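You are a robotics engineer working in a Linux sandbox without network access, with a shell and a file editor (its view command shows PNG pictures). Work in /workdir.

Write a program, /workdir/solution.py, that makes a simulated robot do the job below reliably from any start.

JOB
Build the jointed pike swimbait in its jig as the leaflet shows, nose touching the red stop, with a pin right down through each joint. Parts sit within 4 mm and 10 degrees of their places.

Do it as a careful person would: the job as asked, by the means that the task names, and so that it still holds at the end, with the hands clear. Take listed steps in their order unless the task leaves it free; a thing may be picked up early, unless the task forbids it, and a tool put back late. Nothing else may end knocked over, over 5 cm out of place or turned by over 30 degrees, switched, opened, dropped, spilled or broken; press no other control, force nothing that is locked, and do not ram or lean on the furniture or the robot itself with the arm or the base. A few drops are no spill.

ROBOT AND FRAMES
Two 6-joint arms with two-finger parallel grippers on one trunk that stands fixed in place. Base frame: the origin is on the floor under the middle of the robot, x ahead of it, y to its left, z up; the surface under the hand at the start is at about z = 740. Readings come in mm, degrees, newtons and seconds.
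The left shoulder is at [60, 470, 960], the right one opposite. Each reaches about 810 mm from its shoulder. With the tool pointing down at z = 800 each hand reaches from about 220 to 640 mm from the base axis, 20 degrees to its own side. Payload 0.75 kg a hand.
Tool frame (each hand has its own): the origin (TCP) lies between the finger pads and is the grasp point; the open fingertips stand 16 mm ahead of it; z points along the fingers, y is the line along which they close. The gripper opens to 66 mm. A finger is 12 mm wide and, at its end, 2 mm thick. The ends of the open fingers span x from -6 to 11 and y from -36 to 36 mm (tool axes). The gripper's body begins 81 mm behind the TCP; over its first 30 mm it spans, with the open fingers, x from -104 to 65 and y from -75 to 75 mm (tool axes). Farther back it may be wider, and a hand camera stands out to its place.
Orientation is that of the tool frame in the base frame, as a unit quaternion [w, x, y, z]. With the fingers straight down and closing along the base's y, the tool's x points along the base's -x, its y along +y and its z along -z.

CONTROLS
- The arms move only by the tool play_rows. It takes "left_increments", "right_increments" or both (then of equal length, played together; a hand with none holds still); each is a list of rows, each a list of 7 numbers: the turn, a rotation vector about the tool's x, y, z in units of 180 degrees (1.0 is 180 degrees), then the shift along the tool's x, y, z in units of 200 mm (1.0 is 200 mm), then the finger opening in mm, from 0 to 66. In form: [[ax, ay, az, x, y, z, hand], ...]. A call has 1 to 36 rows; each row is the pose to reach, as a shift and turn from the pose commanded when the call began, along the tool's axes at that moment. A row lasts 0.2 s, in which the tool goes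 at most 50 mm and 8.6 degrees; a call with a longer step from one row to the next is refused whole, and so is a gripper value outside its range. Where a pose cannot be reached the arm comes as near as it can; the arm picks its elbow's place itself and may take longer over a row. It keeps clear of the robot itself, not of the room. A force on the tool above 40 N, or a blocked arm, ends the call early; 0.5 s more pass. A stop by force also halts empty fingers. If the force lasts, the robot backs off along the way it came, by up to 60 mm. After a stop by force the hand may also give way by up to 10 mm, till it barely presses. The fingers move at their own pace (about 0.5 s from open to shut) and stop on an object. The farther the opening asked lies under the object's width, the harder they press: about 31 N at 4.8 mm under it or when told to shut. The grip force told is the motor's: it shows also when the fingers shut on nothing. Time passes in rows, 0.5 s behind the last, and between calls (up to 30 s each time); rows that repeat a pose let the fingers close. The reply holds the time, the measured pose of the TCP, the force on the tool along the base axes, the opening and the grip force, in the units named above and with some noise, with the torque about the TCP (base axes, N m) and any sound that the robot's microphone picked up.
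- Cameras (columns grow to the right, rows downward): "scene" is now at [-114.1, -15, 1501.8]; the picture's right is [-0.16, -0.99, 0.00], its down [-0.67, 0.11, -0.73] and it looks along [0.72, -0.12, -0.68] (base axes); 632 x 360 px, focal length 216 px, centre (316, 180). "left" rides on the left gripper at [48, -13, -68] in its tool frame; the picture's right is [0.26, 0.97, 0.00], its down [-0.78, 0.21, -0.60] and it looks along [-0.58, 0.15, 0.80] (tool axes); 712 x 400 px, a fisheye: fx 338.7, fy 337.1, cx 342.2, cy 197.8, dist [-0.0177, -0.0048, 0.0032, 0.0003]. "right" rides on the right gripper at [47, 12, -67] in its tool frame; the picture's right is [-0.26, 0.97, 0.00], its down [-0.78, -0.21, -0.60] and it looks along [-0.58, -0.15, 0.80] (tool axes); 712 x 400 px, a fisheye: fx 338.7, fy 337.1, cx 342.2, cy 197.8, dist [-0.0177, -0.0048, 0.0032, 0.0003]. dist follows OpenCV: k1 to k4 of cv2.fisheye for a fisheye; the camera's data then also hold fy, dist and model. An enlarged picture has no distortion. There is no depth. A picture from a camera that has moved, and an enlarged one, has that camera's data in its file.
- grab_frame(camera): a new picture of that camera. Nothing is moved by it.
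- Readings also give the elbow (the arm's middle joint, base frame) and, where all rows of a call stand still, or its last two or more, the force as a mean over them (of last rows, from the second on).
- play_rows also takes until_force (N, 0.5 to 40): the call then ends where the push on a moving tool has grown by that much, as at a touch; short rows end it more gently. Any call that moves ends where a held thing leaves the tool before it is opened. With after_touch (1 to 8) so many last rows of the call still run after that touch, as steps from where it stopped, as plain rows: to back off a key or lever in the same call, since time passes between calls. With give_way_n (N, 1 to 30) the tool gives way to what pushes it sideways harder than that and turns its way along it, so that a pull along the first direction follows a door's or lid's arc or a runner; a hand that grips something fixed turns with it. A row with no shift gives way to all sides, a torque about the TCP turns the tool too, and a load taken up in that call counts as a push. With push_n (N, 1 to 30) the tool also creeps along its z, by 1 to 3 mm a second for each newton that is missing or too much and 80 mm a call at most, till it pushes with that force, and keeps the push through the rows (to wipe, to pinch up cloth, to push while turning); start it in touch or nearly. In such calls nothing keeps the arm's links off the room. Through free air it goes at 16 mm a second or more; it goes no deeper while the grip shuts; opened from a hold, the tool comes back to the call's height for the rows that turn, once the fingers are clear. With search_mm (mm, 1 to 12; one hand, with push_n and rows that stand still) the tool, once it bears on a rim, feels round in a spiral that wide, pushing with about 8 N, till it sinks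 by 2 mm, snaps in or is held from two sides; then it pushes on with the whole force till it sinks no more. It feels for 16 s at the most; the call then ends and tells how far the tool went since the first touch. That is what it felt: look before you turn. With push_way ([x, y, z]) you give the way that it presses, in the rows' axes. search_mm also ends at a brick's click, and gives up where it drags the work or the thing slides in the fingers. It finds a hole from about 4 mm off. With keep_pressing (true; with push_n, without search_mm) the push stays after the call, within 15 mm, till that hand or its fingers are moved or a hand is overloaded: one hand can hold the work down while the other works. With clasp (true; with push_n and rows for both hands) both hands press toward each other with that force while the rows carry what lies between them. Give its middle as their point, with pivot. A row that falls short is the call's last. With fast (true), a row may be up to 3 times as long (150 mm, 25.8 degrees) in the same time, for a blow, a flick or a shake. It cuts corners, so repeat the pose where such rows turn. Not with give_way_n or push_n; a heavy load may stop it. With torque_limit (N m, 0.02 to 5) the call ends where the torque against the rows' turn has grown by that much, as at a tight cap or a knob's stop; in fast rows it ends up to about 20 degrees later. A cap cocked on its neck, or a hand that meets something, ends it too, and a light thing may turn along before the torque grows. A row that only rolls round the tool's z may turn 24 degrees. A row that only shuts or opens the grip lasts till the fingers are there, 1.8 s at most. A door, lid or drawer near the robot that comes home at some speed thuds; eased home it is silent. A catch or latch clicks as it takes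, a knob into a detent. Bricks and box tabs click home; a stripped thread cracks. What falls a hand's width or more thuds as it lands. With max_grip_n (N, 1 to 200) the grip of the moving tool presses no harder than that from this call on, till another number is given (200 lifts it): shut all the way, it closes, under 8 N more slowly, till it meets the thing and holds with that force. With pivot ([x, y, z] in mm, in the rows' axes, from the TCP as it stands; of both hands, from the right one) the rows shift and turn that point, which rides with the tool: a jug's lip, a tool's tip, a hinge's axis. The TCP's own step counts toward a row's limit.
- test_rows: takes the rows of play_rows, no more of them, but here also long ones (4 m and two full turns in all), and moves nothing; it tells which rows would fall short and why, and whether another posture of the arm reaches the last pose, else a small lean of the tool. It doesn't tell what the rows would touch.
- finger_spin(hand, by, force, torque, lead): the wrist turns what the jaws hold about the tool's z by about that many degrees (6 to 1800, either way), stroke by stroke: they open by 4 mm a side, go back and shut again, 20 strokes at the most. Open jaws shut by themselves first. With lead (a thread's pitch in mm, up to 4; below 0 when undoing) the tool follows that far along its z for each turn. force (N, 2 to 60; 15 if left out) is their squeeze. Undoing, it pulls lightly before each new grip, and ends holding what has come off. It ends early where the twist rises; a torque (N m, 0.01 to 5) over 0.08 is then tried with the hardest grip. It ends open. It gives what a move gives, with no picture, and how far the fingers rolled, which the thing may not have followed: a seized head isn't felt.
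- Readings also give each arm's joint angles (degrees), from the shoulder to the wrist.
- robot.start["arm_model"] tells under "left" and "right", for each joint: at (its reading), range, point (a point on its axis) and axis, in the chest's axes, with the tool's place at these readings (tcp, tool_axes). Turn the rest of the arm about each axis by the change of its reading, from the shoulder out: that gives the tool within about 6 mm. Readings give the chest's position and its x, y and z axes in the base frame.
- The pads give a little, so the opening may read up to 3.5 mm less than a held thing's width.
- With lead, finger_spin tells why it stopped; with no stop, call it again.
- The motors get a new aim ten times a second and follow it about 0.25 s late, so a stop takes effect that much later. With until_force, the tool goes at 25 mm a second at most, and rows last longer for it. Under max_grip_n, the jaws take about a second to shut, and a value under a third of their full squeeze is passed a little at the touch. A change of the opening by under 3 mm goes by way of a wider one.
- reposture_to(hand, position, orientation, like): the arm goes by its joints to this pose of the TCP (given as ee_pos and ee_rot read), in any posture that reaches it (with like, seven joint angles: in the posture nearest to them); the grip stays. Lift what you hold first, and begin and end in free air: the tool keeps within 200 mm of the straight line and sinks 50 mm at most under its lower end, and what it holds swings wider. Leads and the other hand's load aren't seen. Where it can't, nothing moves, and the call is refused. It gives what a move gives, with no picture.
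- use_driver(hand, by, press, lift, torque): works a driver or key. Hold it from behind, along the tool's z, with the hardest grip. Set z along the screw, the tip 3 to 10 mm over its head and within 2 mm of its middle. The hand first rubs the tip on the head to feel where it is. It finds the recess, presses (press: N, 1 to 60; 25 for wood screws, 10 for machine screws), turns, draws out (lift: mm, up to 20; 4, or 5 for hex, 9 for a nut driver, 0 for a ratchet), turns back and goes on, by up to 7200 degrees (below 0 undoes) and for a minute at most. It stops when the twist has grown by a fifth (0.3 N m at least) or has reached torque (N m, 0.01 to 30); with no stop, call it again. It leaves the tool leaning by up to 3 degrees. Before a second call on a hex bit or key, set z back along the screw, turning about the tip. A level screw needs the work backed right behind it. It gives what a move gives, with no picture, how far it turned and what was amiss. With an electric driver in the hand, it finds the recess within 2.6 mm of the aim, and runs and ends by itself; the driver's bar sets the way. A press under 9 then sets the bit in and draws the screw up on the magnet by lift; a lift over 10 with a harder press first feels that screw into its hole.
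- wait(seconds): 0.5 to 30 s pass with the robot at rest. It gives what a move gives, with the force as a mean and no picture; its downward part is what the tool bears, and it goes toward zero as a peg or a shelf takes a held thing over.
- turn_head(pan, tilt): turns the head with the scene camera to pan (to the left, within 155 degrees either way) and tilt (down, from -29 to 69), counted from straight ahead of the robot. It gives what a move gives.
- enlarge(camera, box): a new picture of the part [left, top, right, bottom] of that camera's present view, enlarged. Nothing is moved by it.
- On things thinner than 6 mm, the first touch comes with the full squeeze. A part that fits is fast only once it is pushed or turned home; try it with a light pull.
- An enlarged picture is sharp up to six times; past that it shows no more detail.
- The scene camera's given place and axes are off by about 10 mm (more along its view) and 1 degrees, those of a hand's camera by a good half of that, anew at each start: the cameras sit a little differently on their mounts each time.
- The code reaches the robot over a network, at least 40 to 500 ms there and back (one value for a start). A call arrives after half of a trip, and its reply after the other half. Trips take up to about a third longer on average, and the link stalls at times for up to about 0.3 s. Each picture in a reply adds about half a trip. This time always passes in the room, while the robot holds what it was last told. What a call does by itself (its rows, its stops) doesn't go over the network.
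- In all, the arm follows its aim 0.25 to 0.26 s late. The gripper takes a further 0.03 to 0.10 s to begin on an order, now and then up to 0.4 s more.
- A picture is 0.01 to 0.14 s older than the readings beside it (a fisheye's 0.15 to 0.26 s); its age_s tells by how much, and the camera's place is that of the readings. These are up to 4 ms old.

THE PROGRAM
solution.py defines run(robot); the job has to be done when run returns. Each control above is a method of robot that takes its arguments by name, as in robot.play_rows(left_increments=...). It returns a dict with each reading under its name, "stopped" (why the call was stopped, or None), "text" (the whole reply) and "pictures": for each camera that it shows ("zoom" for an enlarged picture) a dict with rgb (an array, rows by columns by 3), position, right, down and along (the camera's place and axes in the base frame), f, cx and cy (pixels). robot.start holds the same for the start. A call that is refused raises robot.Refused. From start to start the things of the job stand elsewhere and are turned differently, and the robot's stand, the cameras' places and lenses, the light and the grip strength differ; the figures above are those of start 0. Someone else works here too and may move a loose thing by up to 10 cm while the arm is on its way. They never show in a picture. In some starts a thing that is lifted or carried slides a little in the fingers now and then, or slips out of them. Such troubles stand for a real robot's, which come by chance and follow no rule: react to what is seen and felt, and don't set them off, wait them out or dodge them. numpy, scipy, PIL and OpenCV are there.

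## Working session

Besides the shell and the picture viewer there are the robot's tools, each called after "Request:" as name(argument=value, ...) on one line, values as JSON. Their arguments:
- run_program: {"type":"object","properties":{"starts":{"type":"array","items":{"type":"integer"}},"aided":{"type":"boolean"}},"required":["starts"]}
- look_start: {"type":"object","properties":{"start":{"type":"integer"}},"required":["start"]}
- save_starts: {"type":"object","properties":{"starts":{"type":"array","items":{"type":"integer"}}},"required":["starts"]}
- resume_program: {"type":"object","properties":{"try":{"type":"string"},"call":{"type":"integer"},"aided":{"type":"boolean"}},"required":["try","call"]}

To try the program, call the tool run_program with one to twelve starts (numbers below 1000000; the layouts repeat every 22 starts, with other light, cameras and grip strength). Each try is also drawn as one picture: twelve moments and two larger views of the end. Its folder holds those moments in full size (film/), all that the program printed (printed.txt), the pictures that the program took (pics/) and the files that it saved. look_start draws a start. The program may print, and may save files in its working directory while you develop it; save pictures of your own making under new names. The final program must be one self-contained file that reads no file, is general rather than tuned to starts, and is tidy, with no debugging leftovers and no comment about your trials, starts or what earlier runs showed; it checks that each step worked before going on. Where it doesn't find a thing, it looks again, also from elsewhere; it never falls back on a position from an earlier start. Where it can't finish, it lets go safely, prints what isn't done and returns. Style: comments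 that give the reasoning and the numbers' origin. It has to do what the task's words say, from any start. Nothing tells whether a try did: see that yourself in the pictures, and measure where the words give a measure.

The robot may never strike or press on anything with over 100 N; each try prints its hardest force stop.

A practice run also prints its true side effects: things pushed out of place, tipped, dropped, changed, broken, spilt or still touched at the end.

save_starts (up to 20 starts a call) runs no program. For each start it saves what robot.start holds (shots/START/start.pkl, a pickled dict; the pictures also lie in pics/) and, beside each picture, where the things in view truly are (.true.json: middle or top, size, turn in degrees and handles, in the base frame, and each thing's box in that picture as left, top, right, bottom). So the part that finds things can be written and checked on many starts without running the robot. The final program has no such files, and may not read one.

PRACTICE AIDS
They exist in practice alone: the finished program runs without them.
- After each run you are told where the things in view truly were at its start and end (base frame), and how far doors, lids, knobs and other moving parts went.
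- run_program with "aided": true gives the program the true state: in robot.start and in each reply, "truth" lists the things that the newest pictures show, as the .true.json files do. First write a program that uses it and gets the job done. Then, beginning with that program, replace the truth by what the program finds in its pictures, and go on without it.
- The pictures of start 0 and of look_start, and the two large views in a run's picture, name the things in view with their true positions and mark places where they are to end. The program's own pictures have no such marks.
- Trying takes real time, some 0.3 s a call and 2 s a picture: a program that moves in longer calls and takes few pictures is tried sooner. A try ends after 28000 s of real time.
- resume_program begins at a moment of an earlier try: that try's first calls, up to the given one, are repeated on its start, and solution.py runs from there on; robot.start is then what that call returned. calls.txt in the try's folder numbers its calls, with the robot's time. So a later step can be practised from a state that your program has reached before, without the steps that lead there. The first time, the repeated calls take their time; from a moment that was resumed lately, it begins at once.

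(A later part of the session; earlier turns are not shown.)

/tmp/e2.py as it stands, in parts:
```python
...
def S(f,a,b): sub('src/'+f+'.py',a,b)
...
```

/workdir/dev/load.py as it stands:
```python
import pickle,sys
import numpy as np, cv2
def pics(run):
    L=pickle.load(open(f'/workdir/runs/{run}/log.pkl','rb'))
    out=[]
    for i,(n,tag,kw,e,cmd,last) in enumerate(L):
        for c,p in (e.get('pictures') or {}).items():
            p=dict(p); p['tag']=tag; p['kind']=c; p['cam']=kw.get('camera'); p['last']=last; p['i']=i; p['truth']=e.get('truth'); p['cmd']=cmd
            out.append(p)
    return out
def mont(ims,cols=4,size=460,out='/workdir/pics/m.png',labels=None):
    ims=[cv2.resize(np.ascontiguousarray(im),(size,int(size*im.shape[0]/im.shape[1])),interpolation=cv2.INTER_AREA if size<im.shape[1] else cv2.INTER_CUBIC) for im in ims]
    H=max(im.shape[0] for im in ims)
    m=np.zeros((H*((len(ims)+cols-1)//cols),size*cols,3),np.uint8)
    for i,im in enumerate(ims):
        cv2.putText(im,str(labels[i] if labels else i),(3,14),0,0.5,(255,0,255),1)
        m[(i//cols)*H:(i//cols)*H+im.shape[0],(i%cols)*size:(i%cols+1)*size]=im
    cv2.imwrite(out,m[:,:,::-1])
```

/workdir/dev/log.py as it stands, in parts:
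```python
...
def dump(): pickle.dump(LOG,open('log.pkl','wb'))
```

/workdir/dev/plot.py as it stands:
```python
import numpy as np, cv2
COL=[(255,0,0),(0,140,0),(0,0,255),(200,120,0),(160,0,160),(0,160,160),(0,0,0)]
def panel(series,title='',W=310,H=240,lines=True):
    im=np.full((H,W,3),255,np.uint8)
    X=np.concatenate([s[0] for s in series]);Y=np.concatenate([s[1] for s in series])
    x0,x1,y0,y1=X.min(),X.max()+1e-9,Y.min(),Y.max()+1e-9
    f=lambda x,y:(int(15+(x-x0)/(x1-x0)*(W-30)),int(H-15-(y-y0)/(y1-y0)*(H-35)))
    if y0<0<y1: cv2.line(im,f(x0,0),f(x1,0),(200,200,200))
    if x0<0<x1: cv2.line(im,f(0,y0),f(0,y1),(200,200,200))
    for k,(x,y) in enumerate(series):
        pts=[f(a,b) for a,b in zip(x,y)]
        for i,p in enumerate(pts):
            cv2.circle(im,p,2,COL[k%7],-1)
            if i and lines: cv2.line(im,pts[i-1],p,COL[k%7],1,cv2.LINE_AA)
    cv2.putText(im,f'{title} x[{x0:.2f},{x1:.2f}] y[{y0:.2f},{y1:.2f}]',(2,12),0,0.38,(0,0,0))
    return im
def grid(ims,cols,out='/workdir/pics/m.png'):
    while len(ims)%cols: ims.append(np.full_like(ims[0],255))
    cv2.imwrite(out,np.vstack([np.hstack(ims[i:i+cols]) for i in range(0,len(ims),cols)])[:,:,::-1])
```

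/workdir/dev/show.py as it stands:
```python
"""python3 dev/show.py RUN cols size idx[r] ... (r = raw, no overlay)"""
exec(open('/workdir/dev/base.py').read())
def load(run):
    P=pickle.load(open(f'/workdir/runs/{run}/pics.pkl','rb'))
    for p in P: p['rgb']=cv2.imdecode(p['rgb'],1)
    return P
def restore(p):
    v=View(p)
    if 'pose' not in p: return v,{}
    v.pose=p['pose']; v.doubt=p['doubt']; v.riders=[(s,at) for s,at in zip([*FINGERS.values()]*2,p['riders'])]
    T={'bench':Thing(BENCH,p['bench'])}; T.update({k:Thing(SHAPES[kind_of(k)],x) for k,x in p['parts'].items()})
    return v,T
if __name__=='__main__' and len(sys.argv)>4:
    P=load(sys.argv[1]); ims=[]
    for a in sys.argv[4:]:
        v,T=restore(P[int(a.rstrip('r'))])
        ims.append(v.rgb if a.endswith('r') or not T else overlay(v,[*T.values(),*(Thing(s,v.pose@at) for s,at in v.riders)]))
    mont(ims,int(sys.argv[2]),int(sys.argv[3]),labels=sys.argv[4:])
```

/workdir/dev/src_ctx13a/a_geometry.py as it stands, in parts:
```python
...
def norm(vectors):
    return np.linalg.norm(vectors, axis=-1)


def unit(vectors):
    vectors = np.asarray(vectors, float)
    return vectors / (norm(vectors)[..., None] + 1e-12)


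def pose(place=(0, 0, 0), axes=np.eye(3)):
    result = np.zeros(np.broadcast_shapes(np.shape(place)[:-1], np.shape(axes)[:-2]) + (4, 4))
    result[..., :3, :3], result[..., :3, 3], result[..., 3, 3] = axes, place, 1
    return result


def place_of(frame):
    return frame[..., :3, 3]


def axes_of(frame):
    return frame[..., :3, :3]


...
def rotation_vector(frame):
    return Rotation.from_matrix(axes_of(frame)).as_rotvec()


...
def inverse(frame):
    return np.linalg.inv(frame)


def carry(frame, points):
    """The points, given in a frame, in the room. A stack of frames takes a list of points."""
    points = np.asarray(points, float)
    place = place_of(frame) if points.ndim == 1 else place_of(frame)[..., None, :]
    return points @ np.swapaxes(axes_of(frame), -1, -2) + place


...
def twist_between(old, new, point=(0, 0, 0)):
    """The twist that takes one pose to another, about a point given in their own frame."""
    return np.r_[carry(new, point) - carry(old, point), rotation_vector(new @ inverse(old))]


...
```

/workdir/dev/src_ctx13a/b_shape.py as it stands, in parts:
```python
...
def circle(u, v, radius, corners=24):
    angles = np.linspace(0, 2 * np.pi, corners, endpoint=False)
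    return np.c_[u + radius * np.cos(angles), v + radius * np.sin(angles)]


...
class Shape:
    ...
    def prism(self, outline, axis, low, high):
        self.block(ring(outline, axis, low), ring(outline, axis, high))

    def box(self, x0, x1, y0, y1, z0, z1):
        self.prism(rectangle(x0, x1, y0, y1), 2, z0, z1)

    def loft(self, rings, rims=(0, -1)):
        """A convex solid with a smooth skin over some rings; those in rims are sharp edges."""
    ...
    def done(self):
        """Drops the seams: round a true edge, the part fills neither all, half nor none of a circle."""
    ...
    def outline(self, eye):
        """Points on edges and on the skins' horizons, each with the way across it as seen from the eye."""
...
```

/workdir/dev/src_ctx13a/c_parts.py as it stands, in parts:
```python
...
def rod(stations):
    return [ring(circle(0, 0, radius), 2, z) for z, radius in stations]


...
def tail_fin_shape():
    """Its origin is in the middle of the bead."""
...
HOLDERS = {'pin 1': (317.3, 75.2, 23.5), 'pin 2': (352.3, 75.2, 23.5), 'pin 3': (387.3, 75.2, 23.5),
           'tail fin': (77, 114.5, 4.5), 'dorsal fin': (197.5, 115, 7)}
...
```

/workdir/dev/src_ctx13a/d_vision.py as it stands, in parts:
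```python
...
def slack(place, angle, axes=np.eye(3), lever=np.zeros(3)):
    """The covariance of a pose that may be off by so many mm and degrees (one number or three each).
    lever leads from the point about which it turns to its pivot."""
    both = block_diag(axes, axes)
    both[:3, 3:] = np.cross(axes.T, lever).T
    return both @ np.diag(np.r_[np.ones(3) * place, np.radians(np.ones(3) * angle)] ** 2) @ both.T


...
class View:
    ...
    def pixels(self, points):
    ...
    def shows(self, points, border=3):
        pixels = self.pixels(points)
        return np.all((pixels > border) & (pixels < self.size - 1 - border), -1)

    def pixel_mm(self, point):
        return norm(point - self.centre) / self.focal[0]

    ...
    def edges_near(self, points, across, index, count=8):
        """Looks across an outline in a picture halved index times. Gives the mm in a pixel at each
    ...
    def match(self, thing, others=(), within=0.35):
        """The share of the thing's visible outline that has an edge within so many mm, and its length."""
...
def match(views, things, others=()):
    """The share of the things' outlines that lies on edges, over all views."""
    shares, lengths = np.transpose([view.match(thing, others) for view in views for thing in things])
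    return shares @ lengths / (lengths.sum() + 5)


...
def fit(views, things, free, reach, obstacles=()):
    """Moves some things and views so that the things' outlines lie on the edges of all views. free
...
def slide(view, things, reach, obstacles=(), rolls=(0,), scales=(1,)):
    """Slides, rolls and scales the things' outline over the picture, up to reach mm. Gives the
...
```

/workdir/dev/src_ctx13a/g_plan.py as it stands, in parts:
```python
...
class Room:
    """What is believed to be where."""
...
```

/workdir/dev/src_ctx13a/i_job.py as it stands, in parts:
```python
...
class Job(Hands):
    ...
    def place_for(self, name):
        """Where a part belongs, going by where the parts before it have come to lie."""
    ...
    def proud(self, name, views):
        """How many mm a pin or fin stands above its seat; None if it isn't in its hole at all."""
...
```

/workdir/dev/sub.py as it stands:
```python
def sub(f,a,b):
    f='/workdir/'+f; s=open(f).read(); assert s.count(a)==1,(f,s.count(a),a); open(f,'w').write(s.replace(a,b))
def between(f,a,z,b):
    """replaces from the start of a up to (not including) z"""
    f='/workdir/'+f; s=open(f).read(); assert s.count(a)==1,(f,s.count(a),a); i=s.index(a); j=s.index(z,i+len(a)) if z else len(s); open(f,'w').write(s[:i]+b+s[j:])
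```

View /workdir/pics/m.png

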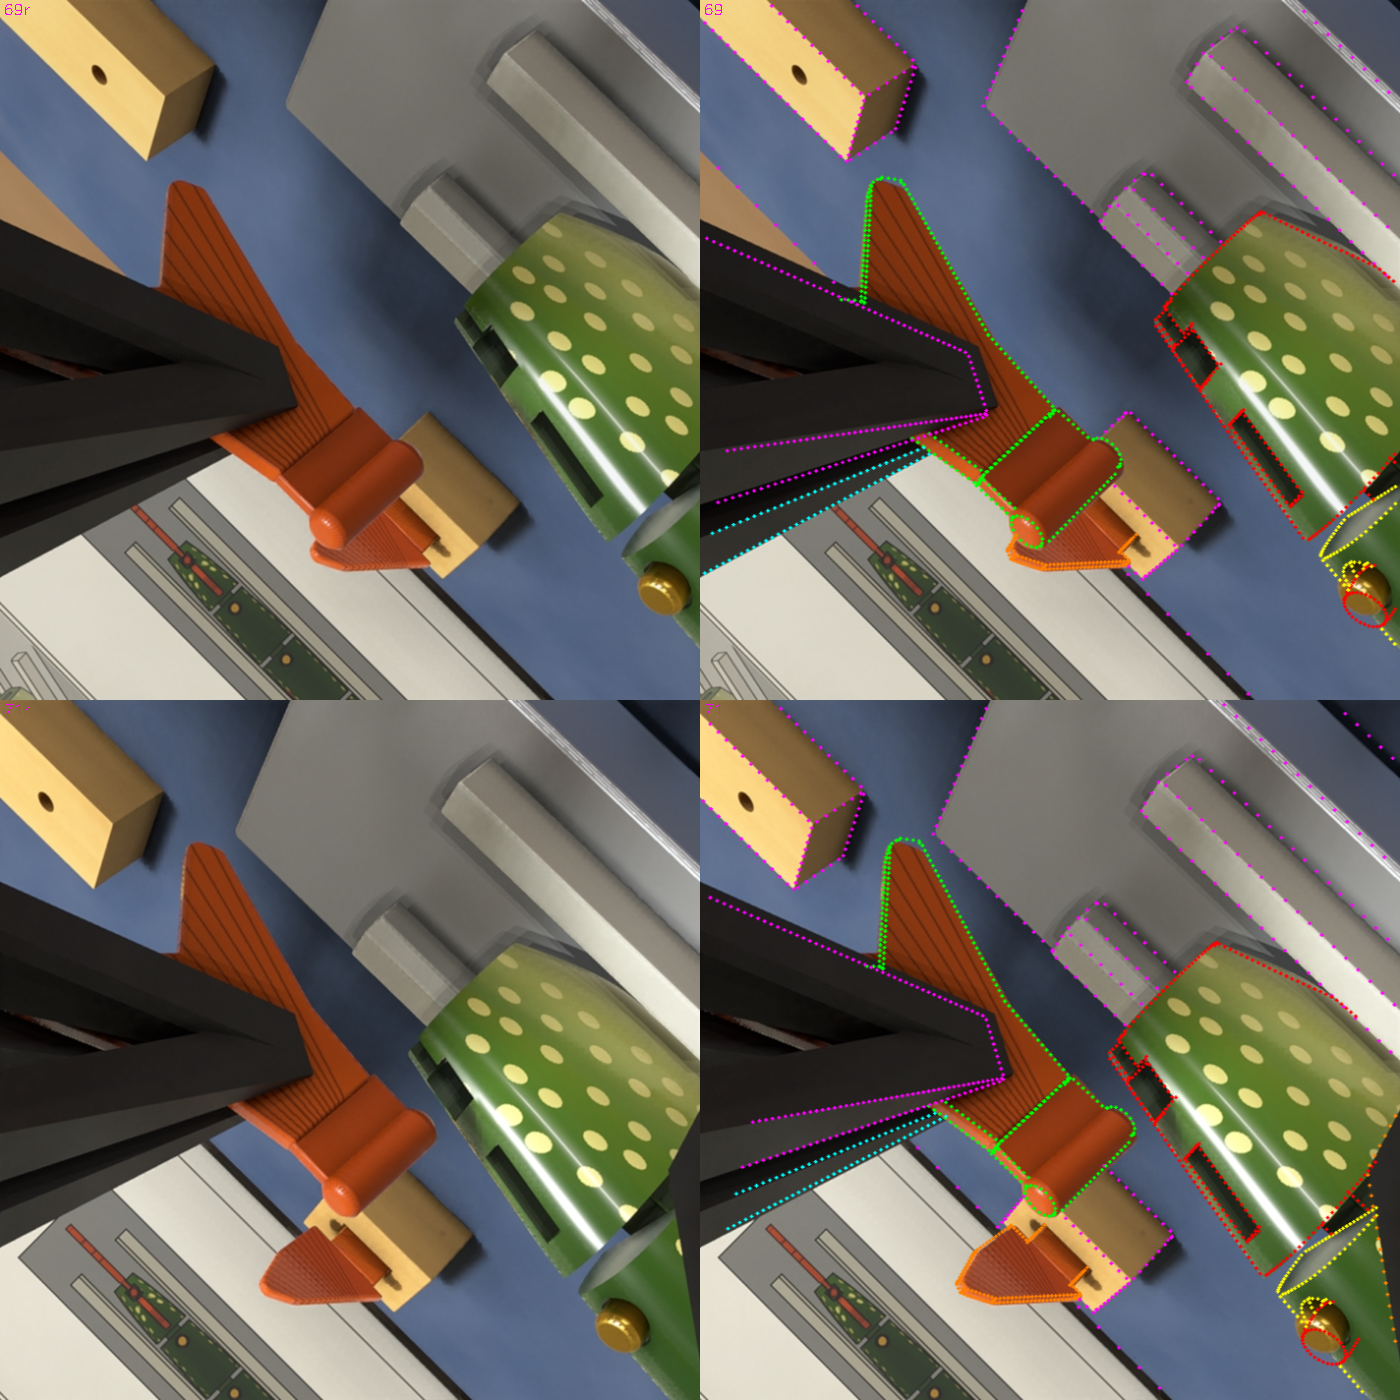

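```bash
cd /workdir && cat dev/base.py | head -40; grep -E "identify|track tail" runs/038_start160/log.txt runs/038_start162/log.txt runs/038_start157/log.txt runs/038_start156/log.txt| grep "tail fin" | cut -c1-170; cat > dev/t21.py <<'E'
"""rectifies views of the tail fin onto its plane"""
exec(open('/workdir/dev/show.py').read().split("if __name__")[0])
ims=[];labs=[]
for a in sys.argv[1:]:
    run,idx=a.split(':'); P=load(run)
    for i in idx.split(','):
        v,T=restore(P[int(i)]); f=T['tail fin']
        side=np.sign(carry(inverse(f.pose),v.centre)[1])
        s=9; x,z=np.meshgrid(np.arange(-10,66,1/s),np.arange(32,-32,-1/s))
        px=v.pixels(carry(f.pose,np.stack([x,0*x+1.84*side,z],-1).reshape(-1,3))).reshape(*x.shape,2)
        im=cv2.remap(v.rgb,np.float32(px),None,cv2.INTER_CUBIC).copy()
        for p in f.shape.edges[:,:3]:
            cv2.circle(im,(int((p[0]+10)*s),int((32-p[2])*s)),1,(0,255,0),-1)
        ims.append(im); labs.append(run[-3:]+':'+i)
mont(ims,2,684,labels=labs)
E
python3 dev/t21.py 039_start176:90,91,93,94
```

```text
import sys, pickle, json, time, os, glob
sys.path.insert(0, '/workdir/dev')
from load import pics, mont
for f in sorted(glob.glob('/workdir/src/[a-z]_*.py')):
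    exec(compile(open(f).read(), f, 'exec'))
import plot
np.set_printoptions(precision=2, suppress=True, linewidth=200)
class FakeRobot:
    Refused = RuntimeError
    def __init__(self, s=0): self.start = pickle.load(open(f'/workdir/shots/{s}/start.pkl', 'rb'))
def overlay(view, things, obstacles=(), crop=None, scale=1, margin=25):
    pts = [view.pixels(view.outline(t, [*things, *obstacles])[0]) for t in things]
    im = view.rgb
    lo = np.zeros(2, int)
    if crop:
        a = np.vstack(pts if crop is True else pts[:crop])
        if len(a) > 3:
            c = (a.min(0)+a.max(0))/2; r = (a.max(0)-a.min(0)).max()/2+margin
            lo = (c-r).astype(int); n = int(2*r)
            im = cv2.warpAffine(im, np.c_[np.eye(2), -lo], (n, n)); scale = 712/n
    im = cv2.resize(im, None, fx=scale, fy=scale, interpolation=cv2.INTER_CUBIC)
    for k, p in enumerate(pts):
        for u, v in (p-lo+0.5)*scale-0.5:
            cv2.circle(im, (int(u*8), int(v*8)), 10, [(255, 0, 255), (0, 255, 255), (255, 255, 0), (255, 0, 0), (0, 255, 0), (255,128,0)][k % 6], -1, cv2.LINE_AA, 3)
    return im
runs/038_start160/log.txt: 341  643.8 track tail fin pics [72] 0.86 [ 77.1 115.4   4.4] r[-4.  -0.9 -1.5] moved [ 0.3 -0.1  0.4 -0.9  4.  -1.5]
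runs/038_start160/log.txt: 343  645.9 track tail fin pics [73] 0.87 [ 76.9 115.5   4.3] r[-4.7 -1.  -1.8] moved [-0.1  0.2 -0.1 -0.2  0.7 -0.3]
runs/038_start160/log.txt: 398  736.4 identify [90] [220.3  55.2 -14.3] r[ 0.37 tail fin centre [210.   -8.4  49.8] yaw -161 tilt 29
runs/038_start160/log.txt: 404  753.9 identify [92, 94] [244.8  28.   46.4] r[ 0.50 tail fin centre [218.   50.1  -7.7] yaw -6 tilt 123
runs/038_start160/log.txt: 406  778.8 track tail fin pics [95] 0.70 [191.1  54.6  -8.1] r[-121.3    7.9   -7.7] moved [ 0.5  0.7  0.7 -0.5 -1.4 -3.1]
runs/038_start160/log.txt: 408  781.1 track tail fin pics [96] 0.69 [191.7  54.6  -8.2] r[-121.     8.6   -8.9] moved [-0.5 -0.5  0.1 -0.6 -0.3 -1. ]
runs/038_start160/log.txt: 421  809.4 track tail fin pics [97] 0.71 [192.7  51.4  -7.6] r[-120.     4.9   -4.9] moved [-1.2 -1.3 -0.   1.2 -1.2  4.3]
runs/038_start160/log.txt: 423  811.6 track tail fin pics [98] 0.66 [193.3  50.6  -7.7] r[-119.9    4.2   -4.9] moved [-0.6 -0.6  0.  -0.3 -0.   0.5]
runs/038_start160/log.txt: 602 1146.9 track tail fin pics [140] 0.73 [204.1  -5.4  22.6] r[ 0.5  2.7 -2.7] moved [-0.4  1.3 -0.2 -0.4 -0.1 -0.6]
runs/038_start160/log.txt: 604 1149.0 track tail fin pics [141] 0.73 [204.2  -5.5  22.5] r[ 0.4  2.9 -2.8] moved [-0.2 -0.  -0.2  0.2  0.1 -0.1]
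runs/038_start162/log.txt: 338  564.5 track tail fin pics [75] 0.88 [ 76.8 115.4   4.3] r[-1.4 -1.2 -0.4] moved [ 0.7  0.2  0.3 -1.2  1.4 -0.4]
runs/038_start162/log.txt: 341  567.3 track tail fin pics [76] 0.87 [ 76.6 115.5   4.5] r[-1.5 -0.8 -0.5] moved [ 0.   0.2  0.1  0.4  0.1 -0.1]
runs/038_start162/log.txt: 400  665.0 identify [99] [  68.4 -144.5  -14.3] 0.61 tail fin centre [  65.1 -136.2  -25.5] yaw -16 tilt 91
runs/038_start162/log.txt: 406  682.0 identify [101, 103] [  66.5 -137.4  -24.7] 0.58 tail fin centre [  64.8 -135.6  -23.1] yaw -18 tilt 88
runs/038_start162/log.txt: 406  682.0 identify [103, 101] [  42.6 -128.5  -24.7] 0.41 tail fin centre [  66.4 -135.9  -23.1] yaw -19 tilt 89
runs/038_start162/log.txt: 406  682.0 identify [103, 101] [  75.6 -126.2  -24.7] 0.21 tail fin centre [  57.2 -127.8  -12.6] yaw -11 tilt 27
runs/038_start162/log.txt: 408  715.5 track tail fin pics [104] 0.71 [  41.7 -127.1  -23.4] r[ 83.8 -12.6 -16.8] moved [-0.1 -2.  -1.1  2.   3.2 -1. ]
runs/038_start162/log.txt: 410  717.3 track tail fin pics [105] 0.71 [  41.7 -126.2  -23.6] r[ 82.9 -12.8 -17.1] moved [ 0.7  0.  -0.2  0.2  0.8 -0.4]
runs/038_start162/log.txt: 471  837.4 identify [125] [170.7 -30.  -14.3] r[ 0.63 tail fin centre [171.  -45.5   2.6] yaw 100 tilt 84
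runs/038_start162/log.txt: 477  855.0 identify [127, 129] [164.1 -37.5  -9.1] r[ 0.53 tail fin centre [171.7 -42.7   0.1] yaw 99 tilt 83
runs/038_start162/log.txt: 477  855.0 identify [129, 127] [165.2 -38.4  -9.1] r[ 0.53 tail fin centre [171.8 -42.6   0.2] yaw 99 tilt 84
runs/038_start162/log.txt: 480  894.7 track tail fin pics [130] 0.72 [175.4 -65.7 -13. ] r[ 85.9  56.6 100.5] moved [-0.9  0.7  0.6  2.  -2.2  2.7]
runs/038_start162/log.txt: 482  896.8 track tail fin pics [131] 0.69 [175.1 -65.2 -13.2] r[ 88.2  56.1 100.8] moved [ 0.2 -0.   0.5  1.3 -1.6 -0. ]
runs/038_start157/log.txt: 325  478.5 track tail fin pics [66] 0.80 [ 76.3 115.2   3.5] r[-0.3 -1.6 -0.2] moved [ 0.6  0.7 -0.3 -1.6  0.3 -0.2]
runs/038_start157/log.txt: 327  480.2 track tail fin pics [67] 0.82 [ 75.4 114.9   3.7] r[ 0.3 -0.2  0.7] moved [ 0.1  0.9 -0.5  1.4 -0.6  0.8]
runs/038_start157/log.txt: 388  569.1 identify [84] [283.9  37.2 -14.3] r[ 0.72 tail fin centre [278.5  12.8  13.6] yaw 7 tilt 21
runs/038_start157/log.txt: 394  587.2 identify [86, 88] [281.3   8.7  23.1] r[ 0.73 tail fin centre [279.  16.   9.] yaw 3 tilt 18
runs/038_start157/log.txt: 396  602.7 track tail fin pics [89] 0.75 [254.5  14.9  17.7] r[ 0.3 19.8  2.6] moved [ 0.2 -0.4 -0.2  1.7  0.4 -0.2]
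runs/038_start157/log.txt: 398  604.4 track tail fin pics [90] 0.75 [254.6  15.1  18.3] r[ 0.7 20.1  2.6] moved [ 0.2 -0.   0.5  0.3 -0.3 -0.1]
runs/038_start156/log.txt: 333  586.5 track tail fin pics [63] 0.78 [ 76.3 115.2   3. ] r[-0.5 -2.8 -0.6] moved [ 0.5  0.7 -0.2 -2.8  0.5 -0.6]
runs/038_start156/log.txt: 335  588.5 track tail fin pics [64] 0.81 [ 75.  114.7   3.8] r[ 0.3 -0.4  0.7] moved [ 0.1  1.3 -0.3  2.4 -0.8  1.3]
runs/038_start156/log.txt: 386  675.6 identify [81] [285.5  -0.7 -14.3] r[ 0.78 tail fin centre [279.5 -23.2  13.1] yaw 3 tilt 20
runs/038_start156/log.txt: 392  693.9 identify [83, 85] [285.7 -26.9  22. ] r[ 0.71 tail fin centre [280.5 -20.4   7.9] yaw -1 tilt 17
runs/038_start156/log.txt: 394  708.0 track tail fin pics [86] 0.82 [255.8 -20.1  15.4] r[-4.3 17.3 -1.9] moved [-0.9 -0.6 -0.4  0.4  4.7 -0.1]
runs/038_start156/log.txt: 396  710.0 track tail fin pics [87] 0.75 [255.9 -19.5  15.9] r[-0.5 18.1 -1.9] moved [ 0.8  0.1  0.1  0.7 -3.7 -0.7]
runs/038_start156/log.txt: 605 1109.9 track tail fin pics [145] 0.81 [206.5   2.2  23. ] r[0.9 2.8 2.3] moved [ 0.2 -0.2  0.1 -0.1 -0.1 -1. ]
runs/038_start156/log.txt: 607 1111.9 track tail fin pics [146] 0.82 [206.4   2.2  23.2] r[1.  3.  2.3] moved [ 0.   0.1  0.1  0.3 -0.1 -0. ]
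```

View /workdir/pics/m.png

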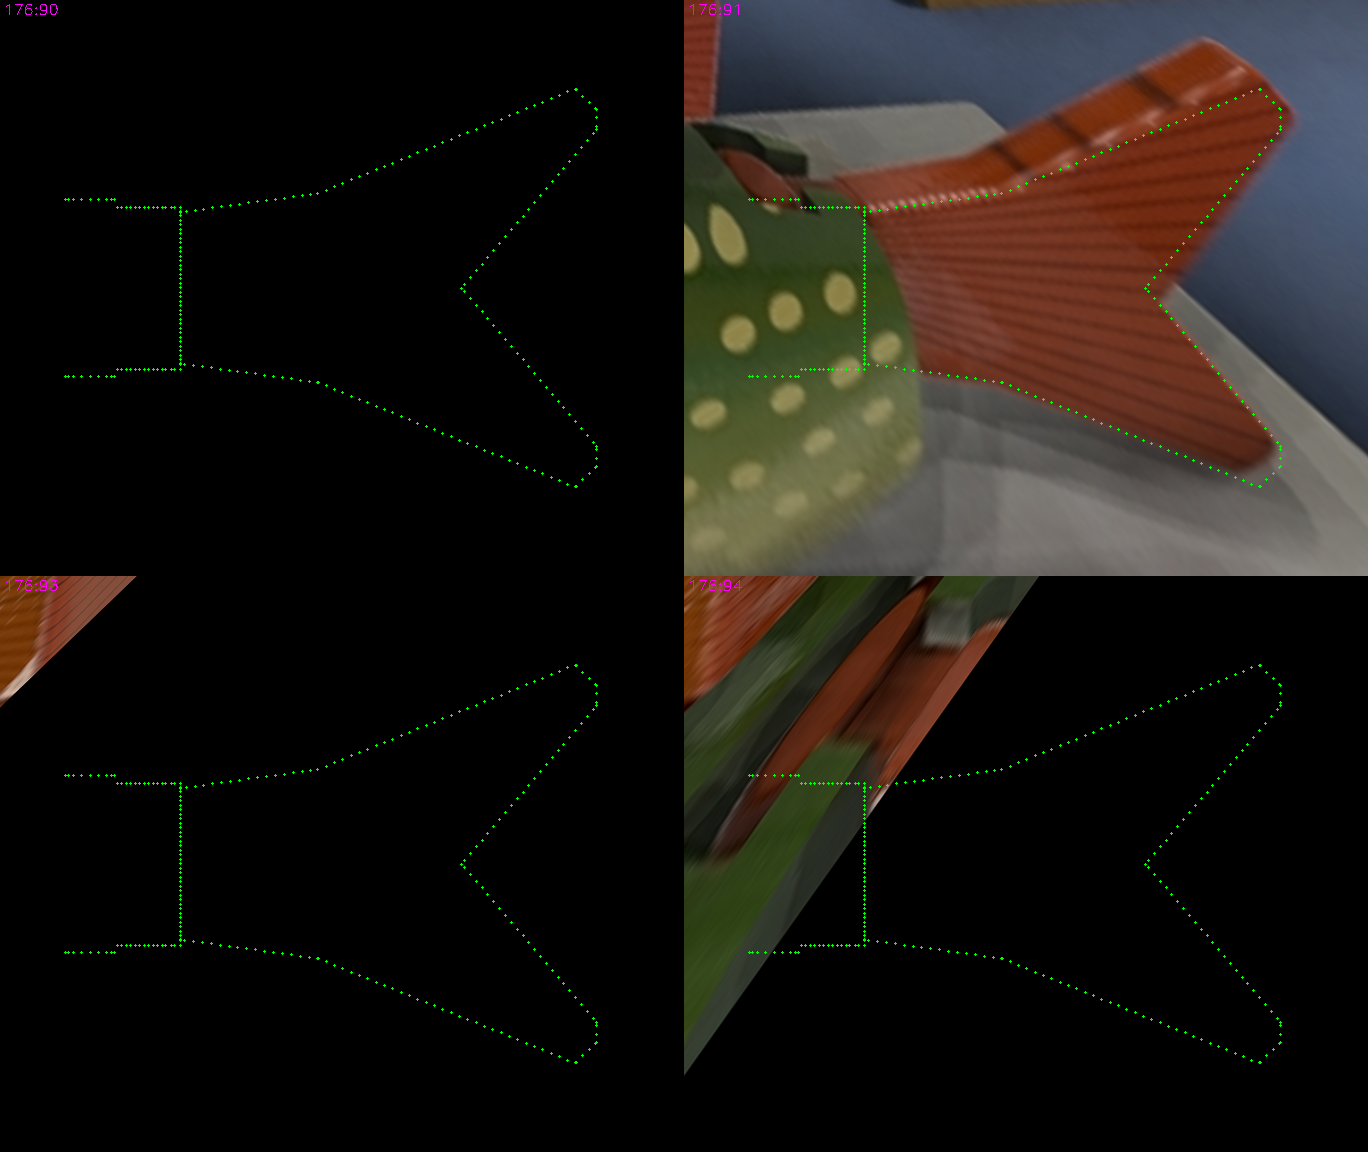

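```bash
cd /workdir && python3 dev/t21.py 038_start162:101,103,104,105 038_start157:86,88
```

```text
(no output)
```

View /workdir/pics/m.png

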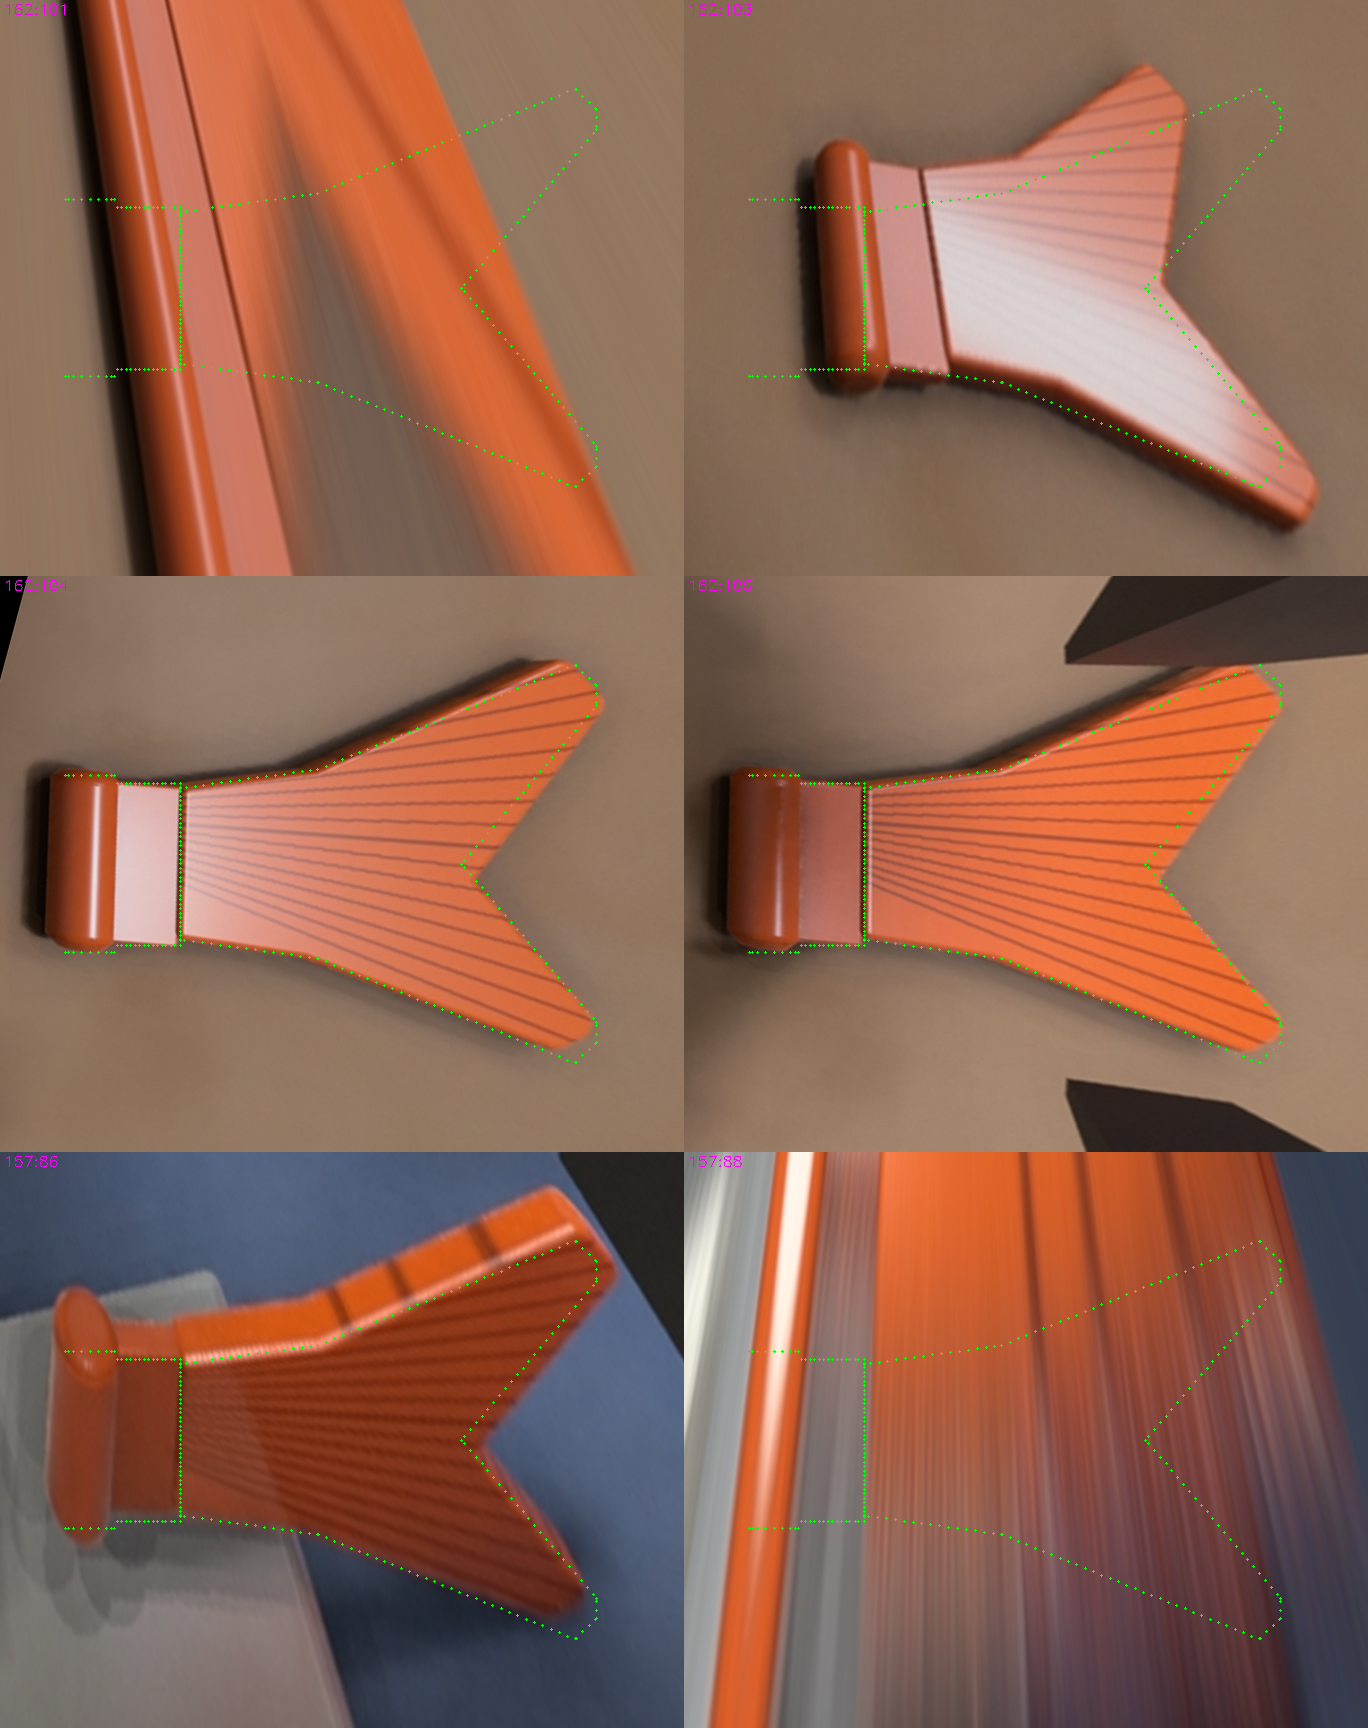

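```bash
cd /workdir && cat > dev/t22.py <<'E'
"""collects views of the tail fin"""
exec(open('/workdir/dev/show.py').read().split("if __name__")[0])
out=[]
for run in sys.argv[1:]:
    P=load(run); n=0
    for i,p in enumerate(P):
        if 'pose' not in p or 'tail fin' not in p['parts'] or p['cam']=='scene' or p.get('model')=='fisheye': continue
        v,T=restore(p); f=T['tail fin']
        if not v.shows(f.centre,20): continue
        s,l=v.match(f,list(T.values()))
        face=abs(unit(carry(inverse(f.pose),v.centre)-f.pivot)[1])
        if s>0.55 and l>110 and face>0.35 and n<9:
            q=dict(p); q['rgb']=cv2.imencode('.png',p['rgb'])[1]; q['name']='%s:%d'%(run,i); out.append(q); n+=1
    print(run,n,flush=True)
pickle.dump(out,open('/workdir/dev/finviews.pkl','wb'))
E
time python3 dev/t22.py $(ls runs | grep 039_) 038_start156 038_start157 | tr '\n' ';'
cat > dev/t23.py <<'E'
"""bundle fit of the tail fin's outline"""
exec(open('/workdir/dev/show.py').read().split("if __name__")[0])
P=pickle.load(open('/workdir/dev/finviews.pkl','rb'))
for p in P: p['rgb']=cv2.imdecode(p['rgb'],1)
V=[restore(p) for p in P]
poly=np.array([[10,8.4],[25.3,10.5],[53.9,23.2],[56.8,21],[57.3,18.8],[42.8,0],[55.3,-16.6],[54.6,-18.6],[52,-20.2],[25.3,-10.5],[10,-8.4]])
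half=1.84; ends=np.array([-10.3,10.3]); neck=np.array([-9.,9.])
def make():
    s=Shape(); a,b=ends
    s.loft(rod([(a,1.75),(a+.45,2.8),(a+1.5,3.25),(b-1.5,3.25),(b-.45,2.8),(b,1.75)]),rims=(1,4))
    s.box(2,10,-1.2,1.2,*neck)
    s.prism(poly[[0,1,5,9,10]],1,-half,half)
    mid=np.array([25.3,poly[5,1]])
    s.prism(np.vstack([mid,poly[1:6]]),1,-half,half); s.prism(np.vstack([mid,poly[5:10]]),1,-half,half)
    return s.done()
priors=[T['tail fin'].pose for v,T in V]
n=2*len(poly)+5
for it in range(8):
    shape=make(); H=np.zeros((n,n)); g=np.zeros(n); sc=[]
    for (v,T),prior in zip(V,priors):
        f=T['tail fin']; f.shape=shape; f.pivot=shape.centre; things=list(T.values())
        fit([v],[f],{f:(prior,slack(1.0,3))},1.5,things)
        pts,ac=v.outline(f,things); sc.append(v.match(f,things)[0])
        idx=max(0,int(round(np.log2(0.2/v.pixel_mm(pts.mean(0))))))
        mm,off,sure=v.edges_near(pts,ac,idx)
        pull=sure*np.exp(-.5*(off*mm[:,None]/(0.9 if it<3 else 0.45))**2); tot=pull.sum(1); res=(pull*off).sum(1)/(tot+1e-9)*mm; w=tot/(tot+.3)/6/0.25**2
        L=carry(inverse(f.pose),pts); A=ac@axes_of(f.pose); J=np.zeros((len(pts),n+6))
        J[:,n:]=np.c_[ac,np.cross(pts-f.centre,ac)]
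        a,b=poly[:-1],poly[1:]; q=L[:,[0,2]]
        t=np.clip(((q[:,None]-a)*(b-a)).sum(-1)/((b-a)**2).sum(-1),0,1); d=norm(q[:,None]-a-t[...,None]*(b-a)); k=d.argmin(1); r=np.arange(len(q)); t=t[r,k]; on=(d[r,k]<0.1)&(L[:,0]>10.01)
        for j in np.flatnonzero(on):
            J[j,2*k[j]:2*k[j]+2]+=(1-t[j])*A[j,[0,2]]; J[j,2*k[j]+2:2*k[j]+4]+=t[j]*A[j,[0,2]]
        blade=(abs(abs(L[:,1])-half)<.01)&(L[:,0]>9.99); J[blade,n-5]=(A[:,1]*np.sign(L[:,1]))[blade]
        bead=norm(L[:,:2])<3.3; J[bead&(L[:,2]<0),n-4]=A[bead&(L[:,2]<0),2]; J[bead&(L[:,2]>0),n-3]=A[bead&(L[:,2]>0),2]
        nk=~bead&(L[:,0]<9.99)
        for col,z in ((n-2,neck[0]),(n-1,neck[1])): m=nk&(abs(L[:,2]-z)<.01); J[m,col]=A[m,2]
        h=J.T*w@J; b_=J.T*w@res; S=np.linalg.inv(slack(1.0,3)); h[n:,n:]+=S; b_[n:]-=S@twist_between(prior,f.pose,f.pivot)
        K=h[:n,n:]@np.linalg.inv(h[n:,n:]); H+=h[:n,:n]-K@h[n:,:n]; g+=b_[:n]-K@b_[n:]
    reg=np.full(n,3.0); reg[[0,20]]=1e6
    H+=np.diag(reg); c=np.zeros(n); c[[n-4,n-3]]=1; H+=1e6*np.outer(c,c)
    d=np.linalg.solve(H,g); poly+=d[:n-5].reshape(-1,2); half+=d[n-5]; ends+=d[n-4:n-2]; neck+=d[n-2:]
    print(it,'%.3f'%np.mean(sc),poly.round(1).tolist(),round(half,2),ends,neck,flush=True)
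print('old %.3f'%np.mean([restore(p)[0].match(restore(p)[1]['tail fin'],[t for k,t in restore(p)[1].items() if k!='tail fin'])[0] for p in P]))
E
time python3 dev/t23.py
```

```text
039_start164 9;039_start165 9;039_start166 9;039_start167 9;039_start168 5;039_start169 9;039_start170 9;039_start171 9;039_start172 9;039_start173 9;039_start176 9;039_start177 9;038_start156 9;038_start157 9;0 0.801 [[10.0, 8.0], [25.5, 10.2], [54.1, 23.1], [56.9, 21.1], [57.6, 19.1], [42.9, -0.7], [55.7, -17.0], [54.9, -19.3], [51.8, -20.0], [25.5, -10.6], [10.0, -8.4]] 1.83 [-10.27  10.27] [-9.35  8.73]
1 0.817 [[10.0, 7.8], [25.7, 10.1], [54.2, 23.1], [56.9, 21.1], [57.9, 19.4], [42.9, -1.2], [56.1, -17.5], [55.1, -19.5], [52.1, -20.0], [25.3, -10.5], [10.0, -8.4]] 1.82 [-10.26  10.26] [-9.5   8.57]
2 0.818 [[10.0, 7.7], [25.8, 10.0], [54.3, 23.1], [56.9, 21.2], [58.0, 19.5], [43.0, -1.5], [56.3, -17.7], [55.2, -19.5], [52.4, -20.1], [25.3, -10.6], [10.0, -8.5]] 1.81 [-10.27  10.27] [-9.56  8.5 ]
3 0.818 [[10.0, 7.8], [25.8, 10.0], [54.2, 23.2], [56.6, 21.3], [58.3, 19.4], [43.1, -1.6], [56.5, -17.9], [55.2, -19.5], [52.3, -20.2], [24.7, -10.6], [10.0, -8.4]] 1.82 [-10.28  10.28] [-9.54  8.47]
4 0.828 [[10.0, 7.8], [25.8, 10.1], [54.3, 23.4], [56.5, 21.4], [58.4, 19.3], [43.1, -1.6], [56.5, -17.6], [55.2, -19.4], [52.2, -20.3], [24.2, -10.5], [10.0, -8.4]] 1.83 [-10.29  10.29] [-9.56  8.47]
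5 0.834 [[10.0, 7.8], [25.8, 10.1], [54.3, 23.5], [56.6, 21.5], [58.5, 19.3], [43.1, -1.6], [56.4, -17.3], [55.5, -19.3], [52.2, -20.3], [24.2, -10.5], [10.0, -8.4]] 1.83 [-10.29  10.29] [-9.57  8.48]
6 0.839 [[10.0, 7.9], [25.8, 10.2], [54.4, 23.6], [56.5, 21.5], [58.5, 19.3], [43.1, -1.6], [56.4, -17.2], [55.6, -19.1], [52.2, -20.3], [24.2, -10.5], [10.0, -8.4]] 1.83 [-10.29  10.29] [-9.56  8.48]
7 0.840 [[10.0, 7.9], [25.8, 10.2], [54.4, 23.7], [56.5, 21.6], [58.5, 19.3], [43.1, -1.6], [56.4, -17.1], [55.8, -18.8], [52.2, -20.2], [24.2, -10.5], [10.0, -8.4]] 1.83 [-10.3  10.3] [-9.56  8.49]
old 0.699
real	0m17.319s
user	0m16.952s
sys	0m0.503s

real	0m32.429s
user	0m31.983s
sys	0m0.680s
```

```bash
cd /workdir && python3 - <<'E'
exec(open('dev/sub.py').read())
between('src/c_parts.py','def tail_fin_shape():','def dorsal_fin_shape','''def tail_fin_shape():
    """Its origin is in the middle of the bead. The upper lobe is the longer one."""
    shape, notch = Shape(), [43.1, -1.6]
    shape.loft(rod([(-10.3, 1.75), (-9.85, 2.8), (-8.8, 3.25), (8.8, 3.25), (9.85, 2.8), (10.3, 1.75)]), rims=(1, 4))
    shape.box(2, 10, -1.2, 1.2, -9.5, 8.5)
    root = [[10, -8.4], [24.2, -10.5], notch, [25.8, 10.2], [10, 7.9]]
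    upper = [[25.8, -1.6], notch, [58.5, 19.3], [54.4, 23.7], [25.8, 10.2]]
    lower = [[24.2, -1.6], notch, [56.4, -17.1], [55.8, -18.8], [52.2, -20.2], [24.2, -10.5]]
    for piece in (root, upper, lower):
        shape.prism(piece, 1, -1.84, 1.84)
    return shape.done()


''')
E
cat dev/t16.py; cat > dev/t24.py <<'E'
"""tail fin: holder and seated poses with the present shape"""
exec(open('/workdir/dev/show.py').read().split("if __name__")[0])
import re
for run in sys.argv[1:]:
    P=load(run); out=[]
    L=open(f'/workdir/runs/{run}/log.txt').read()
    i=int(re.findall(r'track tail fin pics \[(\d+)\]',L)[1]); v,T=restore(P[i]); f=T['tail fin']; things=list(T.values())
    f.pose=T['bench'].pose@pose(HOLDERS['tail fin']); f.doubt=slack([1,1,.7],4); f.pose=slide(v,[f],5,things)[0]@f.pose; fit([v],[f],{f:(T['bench'].pose@pose(HOLDERS['tail fin']),f.doubt)},3,things)
    rel=inverse(T['bench'].pose)@f.pose; out.append('holder %s r%s %.2f'%(place_of(rel).round(1),np.degrees(rotation_vector(rel)).round(1),v.match(f,things)[0]))
    for m in [re.findall(r'PROUD tail fin (-?[\d.]+) \[([\d, ]+)\] ([\d.]+)',L)[k] for k in (0,-1)]:
        vs=[restore(P[int(i)]) for i in m[1].split(',')]; T=vs[-1][1]; vs=[v for v,_ in vs]
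        J=Job.__new__(Job); J.room=Room(T.pop('bench'),[]); J.room.parts=T
        r=J.proud('tail fin',vs); rel=inverse(J.place_for('tail fin'))@T['tail fin'].pose
        out.append('| %s(%s)>%.1f(%.2f) %s r%s'%(m[0],m[2],r,match(vs,[T['tail fin']],J.room.things),place_of(rel).round(1),np.degrees(rotation_vector(rel)).round(0)))
    print(run[-3:],' '.join(out),flush=True)
E
python3 dev/t24.py $(ls runs | grep 039_)
```

```text
"""recognition of fallen fins in the logged picture pairs of 037"""
exec(open('/workdir/dev/show.py').read().split("if __name__")[0])
CASES=[(144,86,88,[205.4,-12.4,10.6],'dorsal fin','[198 -13 25] y-6 t48'),(145,92,94,[199.7,29.7,3.2],'dorsal fin','[210 22 27] y-2 t0'),(145,159,161,[211.6,26.2,27.6],'dorsal fin','[210 22 27] y-3 t0'),
(146,105,107,[226.1,-13.1,32.9],'tail fin','[233 -14 20] y-7 t89'),(146,279,281,[223,83.9,-15.5],'dorsal fin','[222 82 -16] y88 t90'),(147,99,101,[324.8,-20.8,-13.2],'tail fin','[331 -30 -5] y162 t163'),
(148,80,82,[224.3,18.5,17.7],'tail fin','[202 19 28] y-2 t7'),(149,81,83,[244.8,50.3,-10],'tail fin','[241 53 -9] y-15 t121'),(149,118,120,[321.6,-26.3,-15.6],'dorsal fin','[323 -31 -6] y-4 t64'),
(149,188,190,[349,-7,-15.5],'dorsal fin','[350 -7 -11] y128 t129'),(150,97,99,[211.9,-17.3,25.6],'dorsal fin','[211 -20 27] y1 t0'),(151,83,85,[282,7.8,-12.7],'tail fin','[289 1 -4] y178 t89')]
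if len(sys.argv)>1 and sys.argv[1]=='pics':
    ims=[]
    for s,a,b,spot,name,true in CASES:
        P=load(f'037_start{s}'); ims+=[P[a]['rgb'],P[b]['rgb']]
    mont(ims,6,260,labels=[f'{c[0]} {c[k]}' for c in CASES for k in (1,2)]); sys.exit()
for s,a,b,spot,name,true in CASES[int(sys.argv[1])::2]:
    P=load(f'037_start{s}'); (v,T),(w,_)=restore(P[a]),restore(P[b]); T.pop(name,None)
    J=Job.__new__(Job); J.room=Room(T.pop('bench'),[]); J.room.parts=T; B=J.room.bench.pose; spot=carry(B,np.array(spot,float)); t0=time.time(); found=[]
    for view,other in ((v,w),(w,v)):
        for seen in J.spots(view,name):
            if norm(view.pixels(seen)-view.pixels(spot))*view.pixel_mm(spot)<35:
                found.append(J.identify([view,other],view.on_level(view.pixels(seen),spot[2]),[name]))
    for sc,_,t in found:
        print(s,name,true,'-> %.2f'%sc,carry(inverse(B),t.centre).round(),'y%.0f t%.0f'%(np.degrees(np.arctan2(*(inverse(B)@t.pose)[1::-1,0])),angle_of(t.pose[:3,2],Z)),'%.0fs'%(time.time()-t0),flush=True)
164 holder [ 75.5 115.    4.1] r[0.2 1.  0.5] 0.89 | -0.1(0.77)>0.8(0.85) [ 0.4 -0.3  0.8] r[ 1.  4. -0.] | 0.5(0.72)>0.6(0.87) [0.2 0.1 0.6] r[ 2.  2. -1.]Traceback (most recent call last):
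  File "/workdir/dev/t24.py", line 7, in <module>
    i=int(re.findall(r'track tail fin pics \[(\d+)\]',L)[1]); v,T=restore(P[i]); f=T['tail fin']; things=list(T.values())
          ~~~~~~~~~~~~~~~~~~~~~~~~~~~~~~~~~~~~~~~~~~~~~~^^^
IndexError: list index out of range
```

```bash
cd /workdir && sed -i 's/,L)\[1\]); v,T/,L)[0]); v,T/' dev/t24.py && python3 dev/t24.py $(ls runs | grep 039_)
```

```text
164 holder [ 75.7 115.1   4.4] r[0.  1.  0.3] 0.91 | -0.1(0.77)>0.8(0.85) [ 0.4 -0.3  0.8] r[ 1.  4. -0.] | 0.5(0.72)>0.6(0.87) [0.2 0.1 0.6] r[ 2.  2. -1.]
165 holder [ 75.4 114.8   4.5] r[0.1 1.2 0.6] 0.86 | -0.4(0.70)>1.1(0.81) [ 0.1 -0.5  1.1] r[0. 5. 3.] | 0.5(0.65)>1.0(0.76) [ 0.3 -0.2  1. ] r[-0.  3. -0.]
166 holder [ 75.6 114.9   4.4] r[0.1 1.  0.4] 0.89 | -0.2(0.74)>1.0(0.84) [ 0.2 -0.4  1. ] r[1. 4. 5.] | 0.4(0.70)>0.4(0.81) [0.7 0.2 0.4] r[2. 2. 3.]
167 holder [ 75.6 115.    4.3] r[0.1 1.  0.3] 0.87 | -0.2(0.75)>0.6(0.84) [ 0.3 -0.2  0.6] r[0. 4. 2.] | 0.0(0.69)>0.4(0.85) [0.5 0.2 0.4] r[ 2.  3. -2.]
168 holder [ 76.2 115.4   4.7] r[-4.2  0.5 -1.4] 0.86 | 0.1(0.76)>0.8(0.85) [ 0.4 -0.1  0.8] r[1. 4. 3.] | 0.2(0.73)>0.6(0.81) [ 0.6 -0.   0.6] r[-1.  3. -1.]
169 holder [ 76.5 115.4   5.1] r[-3.1  1.6 -1.1] 0.84 | -0.1(0.75)>0.8(0.84) [ 0.4 -0.2  0.8] r[1. 4. 3.] | 0.3(0.69)>0.6(0.87) [0.8 0.2 0.6] r[ 2.  2. -3.]
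170 holder [ 76.7 115.5   5.1] r[-5.3  1.1 -1.8] 0.81 | 0.1(0.81)>0.2(0.82) [0.3 0.  0.2] r[1. 6. 5.] | 0.9(0.69)>1.1(0.88) [ 0.2 -0.3  1.1] r[ 2.  3. -0.]
171 holder [ 75.6 114.9   4.5] r[0.1 1.2 0.4] 0.88 | -0.3(0.76)>1.3(0.84) [ 0.3 -0.6  1.3] r[1. 5. 1.] | -0.1(0.69)>0.1(0.87) [0.7 0.2 0.1] r[ 1.  3. -1.]
172 holder [ 76.3 115.6   5.2] r[-6.2  1.7 -2.4] 0.87 | 0.1(0.78)>0.9(0.85) [ 0.4 -0.5  0.9] r[-0.  4.  2.] | 2.3(0.69)>2.9(0.80) [0.6 0.1 2.9] r[ 1.  4. -2.]
173 holder [ 75.6 115.1   4.4] r[0.  1.  0.3] 0.90 | -0.1(0.75)>1.2(0.85) [ 0.3 -0.4  1.2] r[1. 5. 3.] | 0.3(0.78)>0.4(0.88) [0.5 0.2 0.4] r[ 2.  2. -3.]
176 holder [ 76.7 115.5   4.5] r[-2.8  0.5 -1. ] 0.88 | 1.1(0.70)>0.9(0.84) [ 0.2 -0.5  0.9] r[1. 4. 2.] | 0.3(0.69)>0.4(0.85) [0.7 0.1 0.4] r[ 1.  2. -2.]
177 holder [ 75.7 115.7   4.5] r[-0.4  0.4 -0.4] 0.87 | 0.1(0.70)>1.0(0.82) [ 0.2 -0.2  1. ] r[1. 5. 1.] | 0.2(0.70)>0.3(0.83) [0.6 0.1 0.3] r[ 2.  3. -2.]
```

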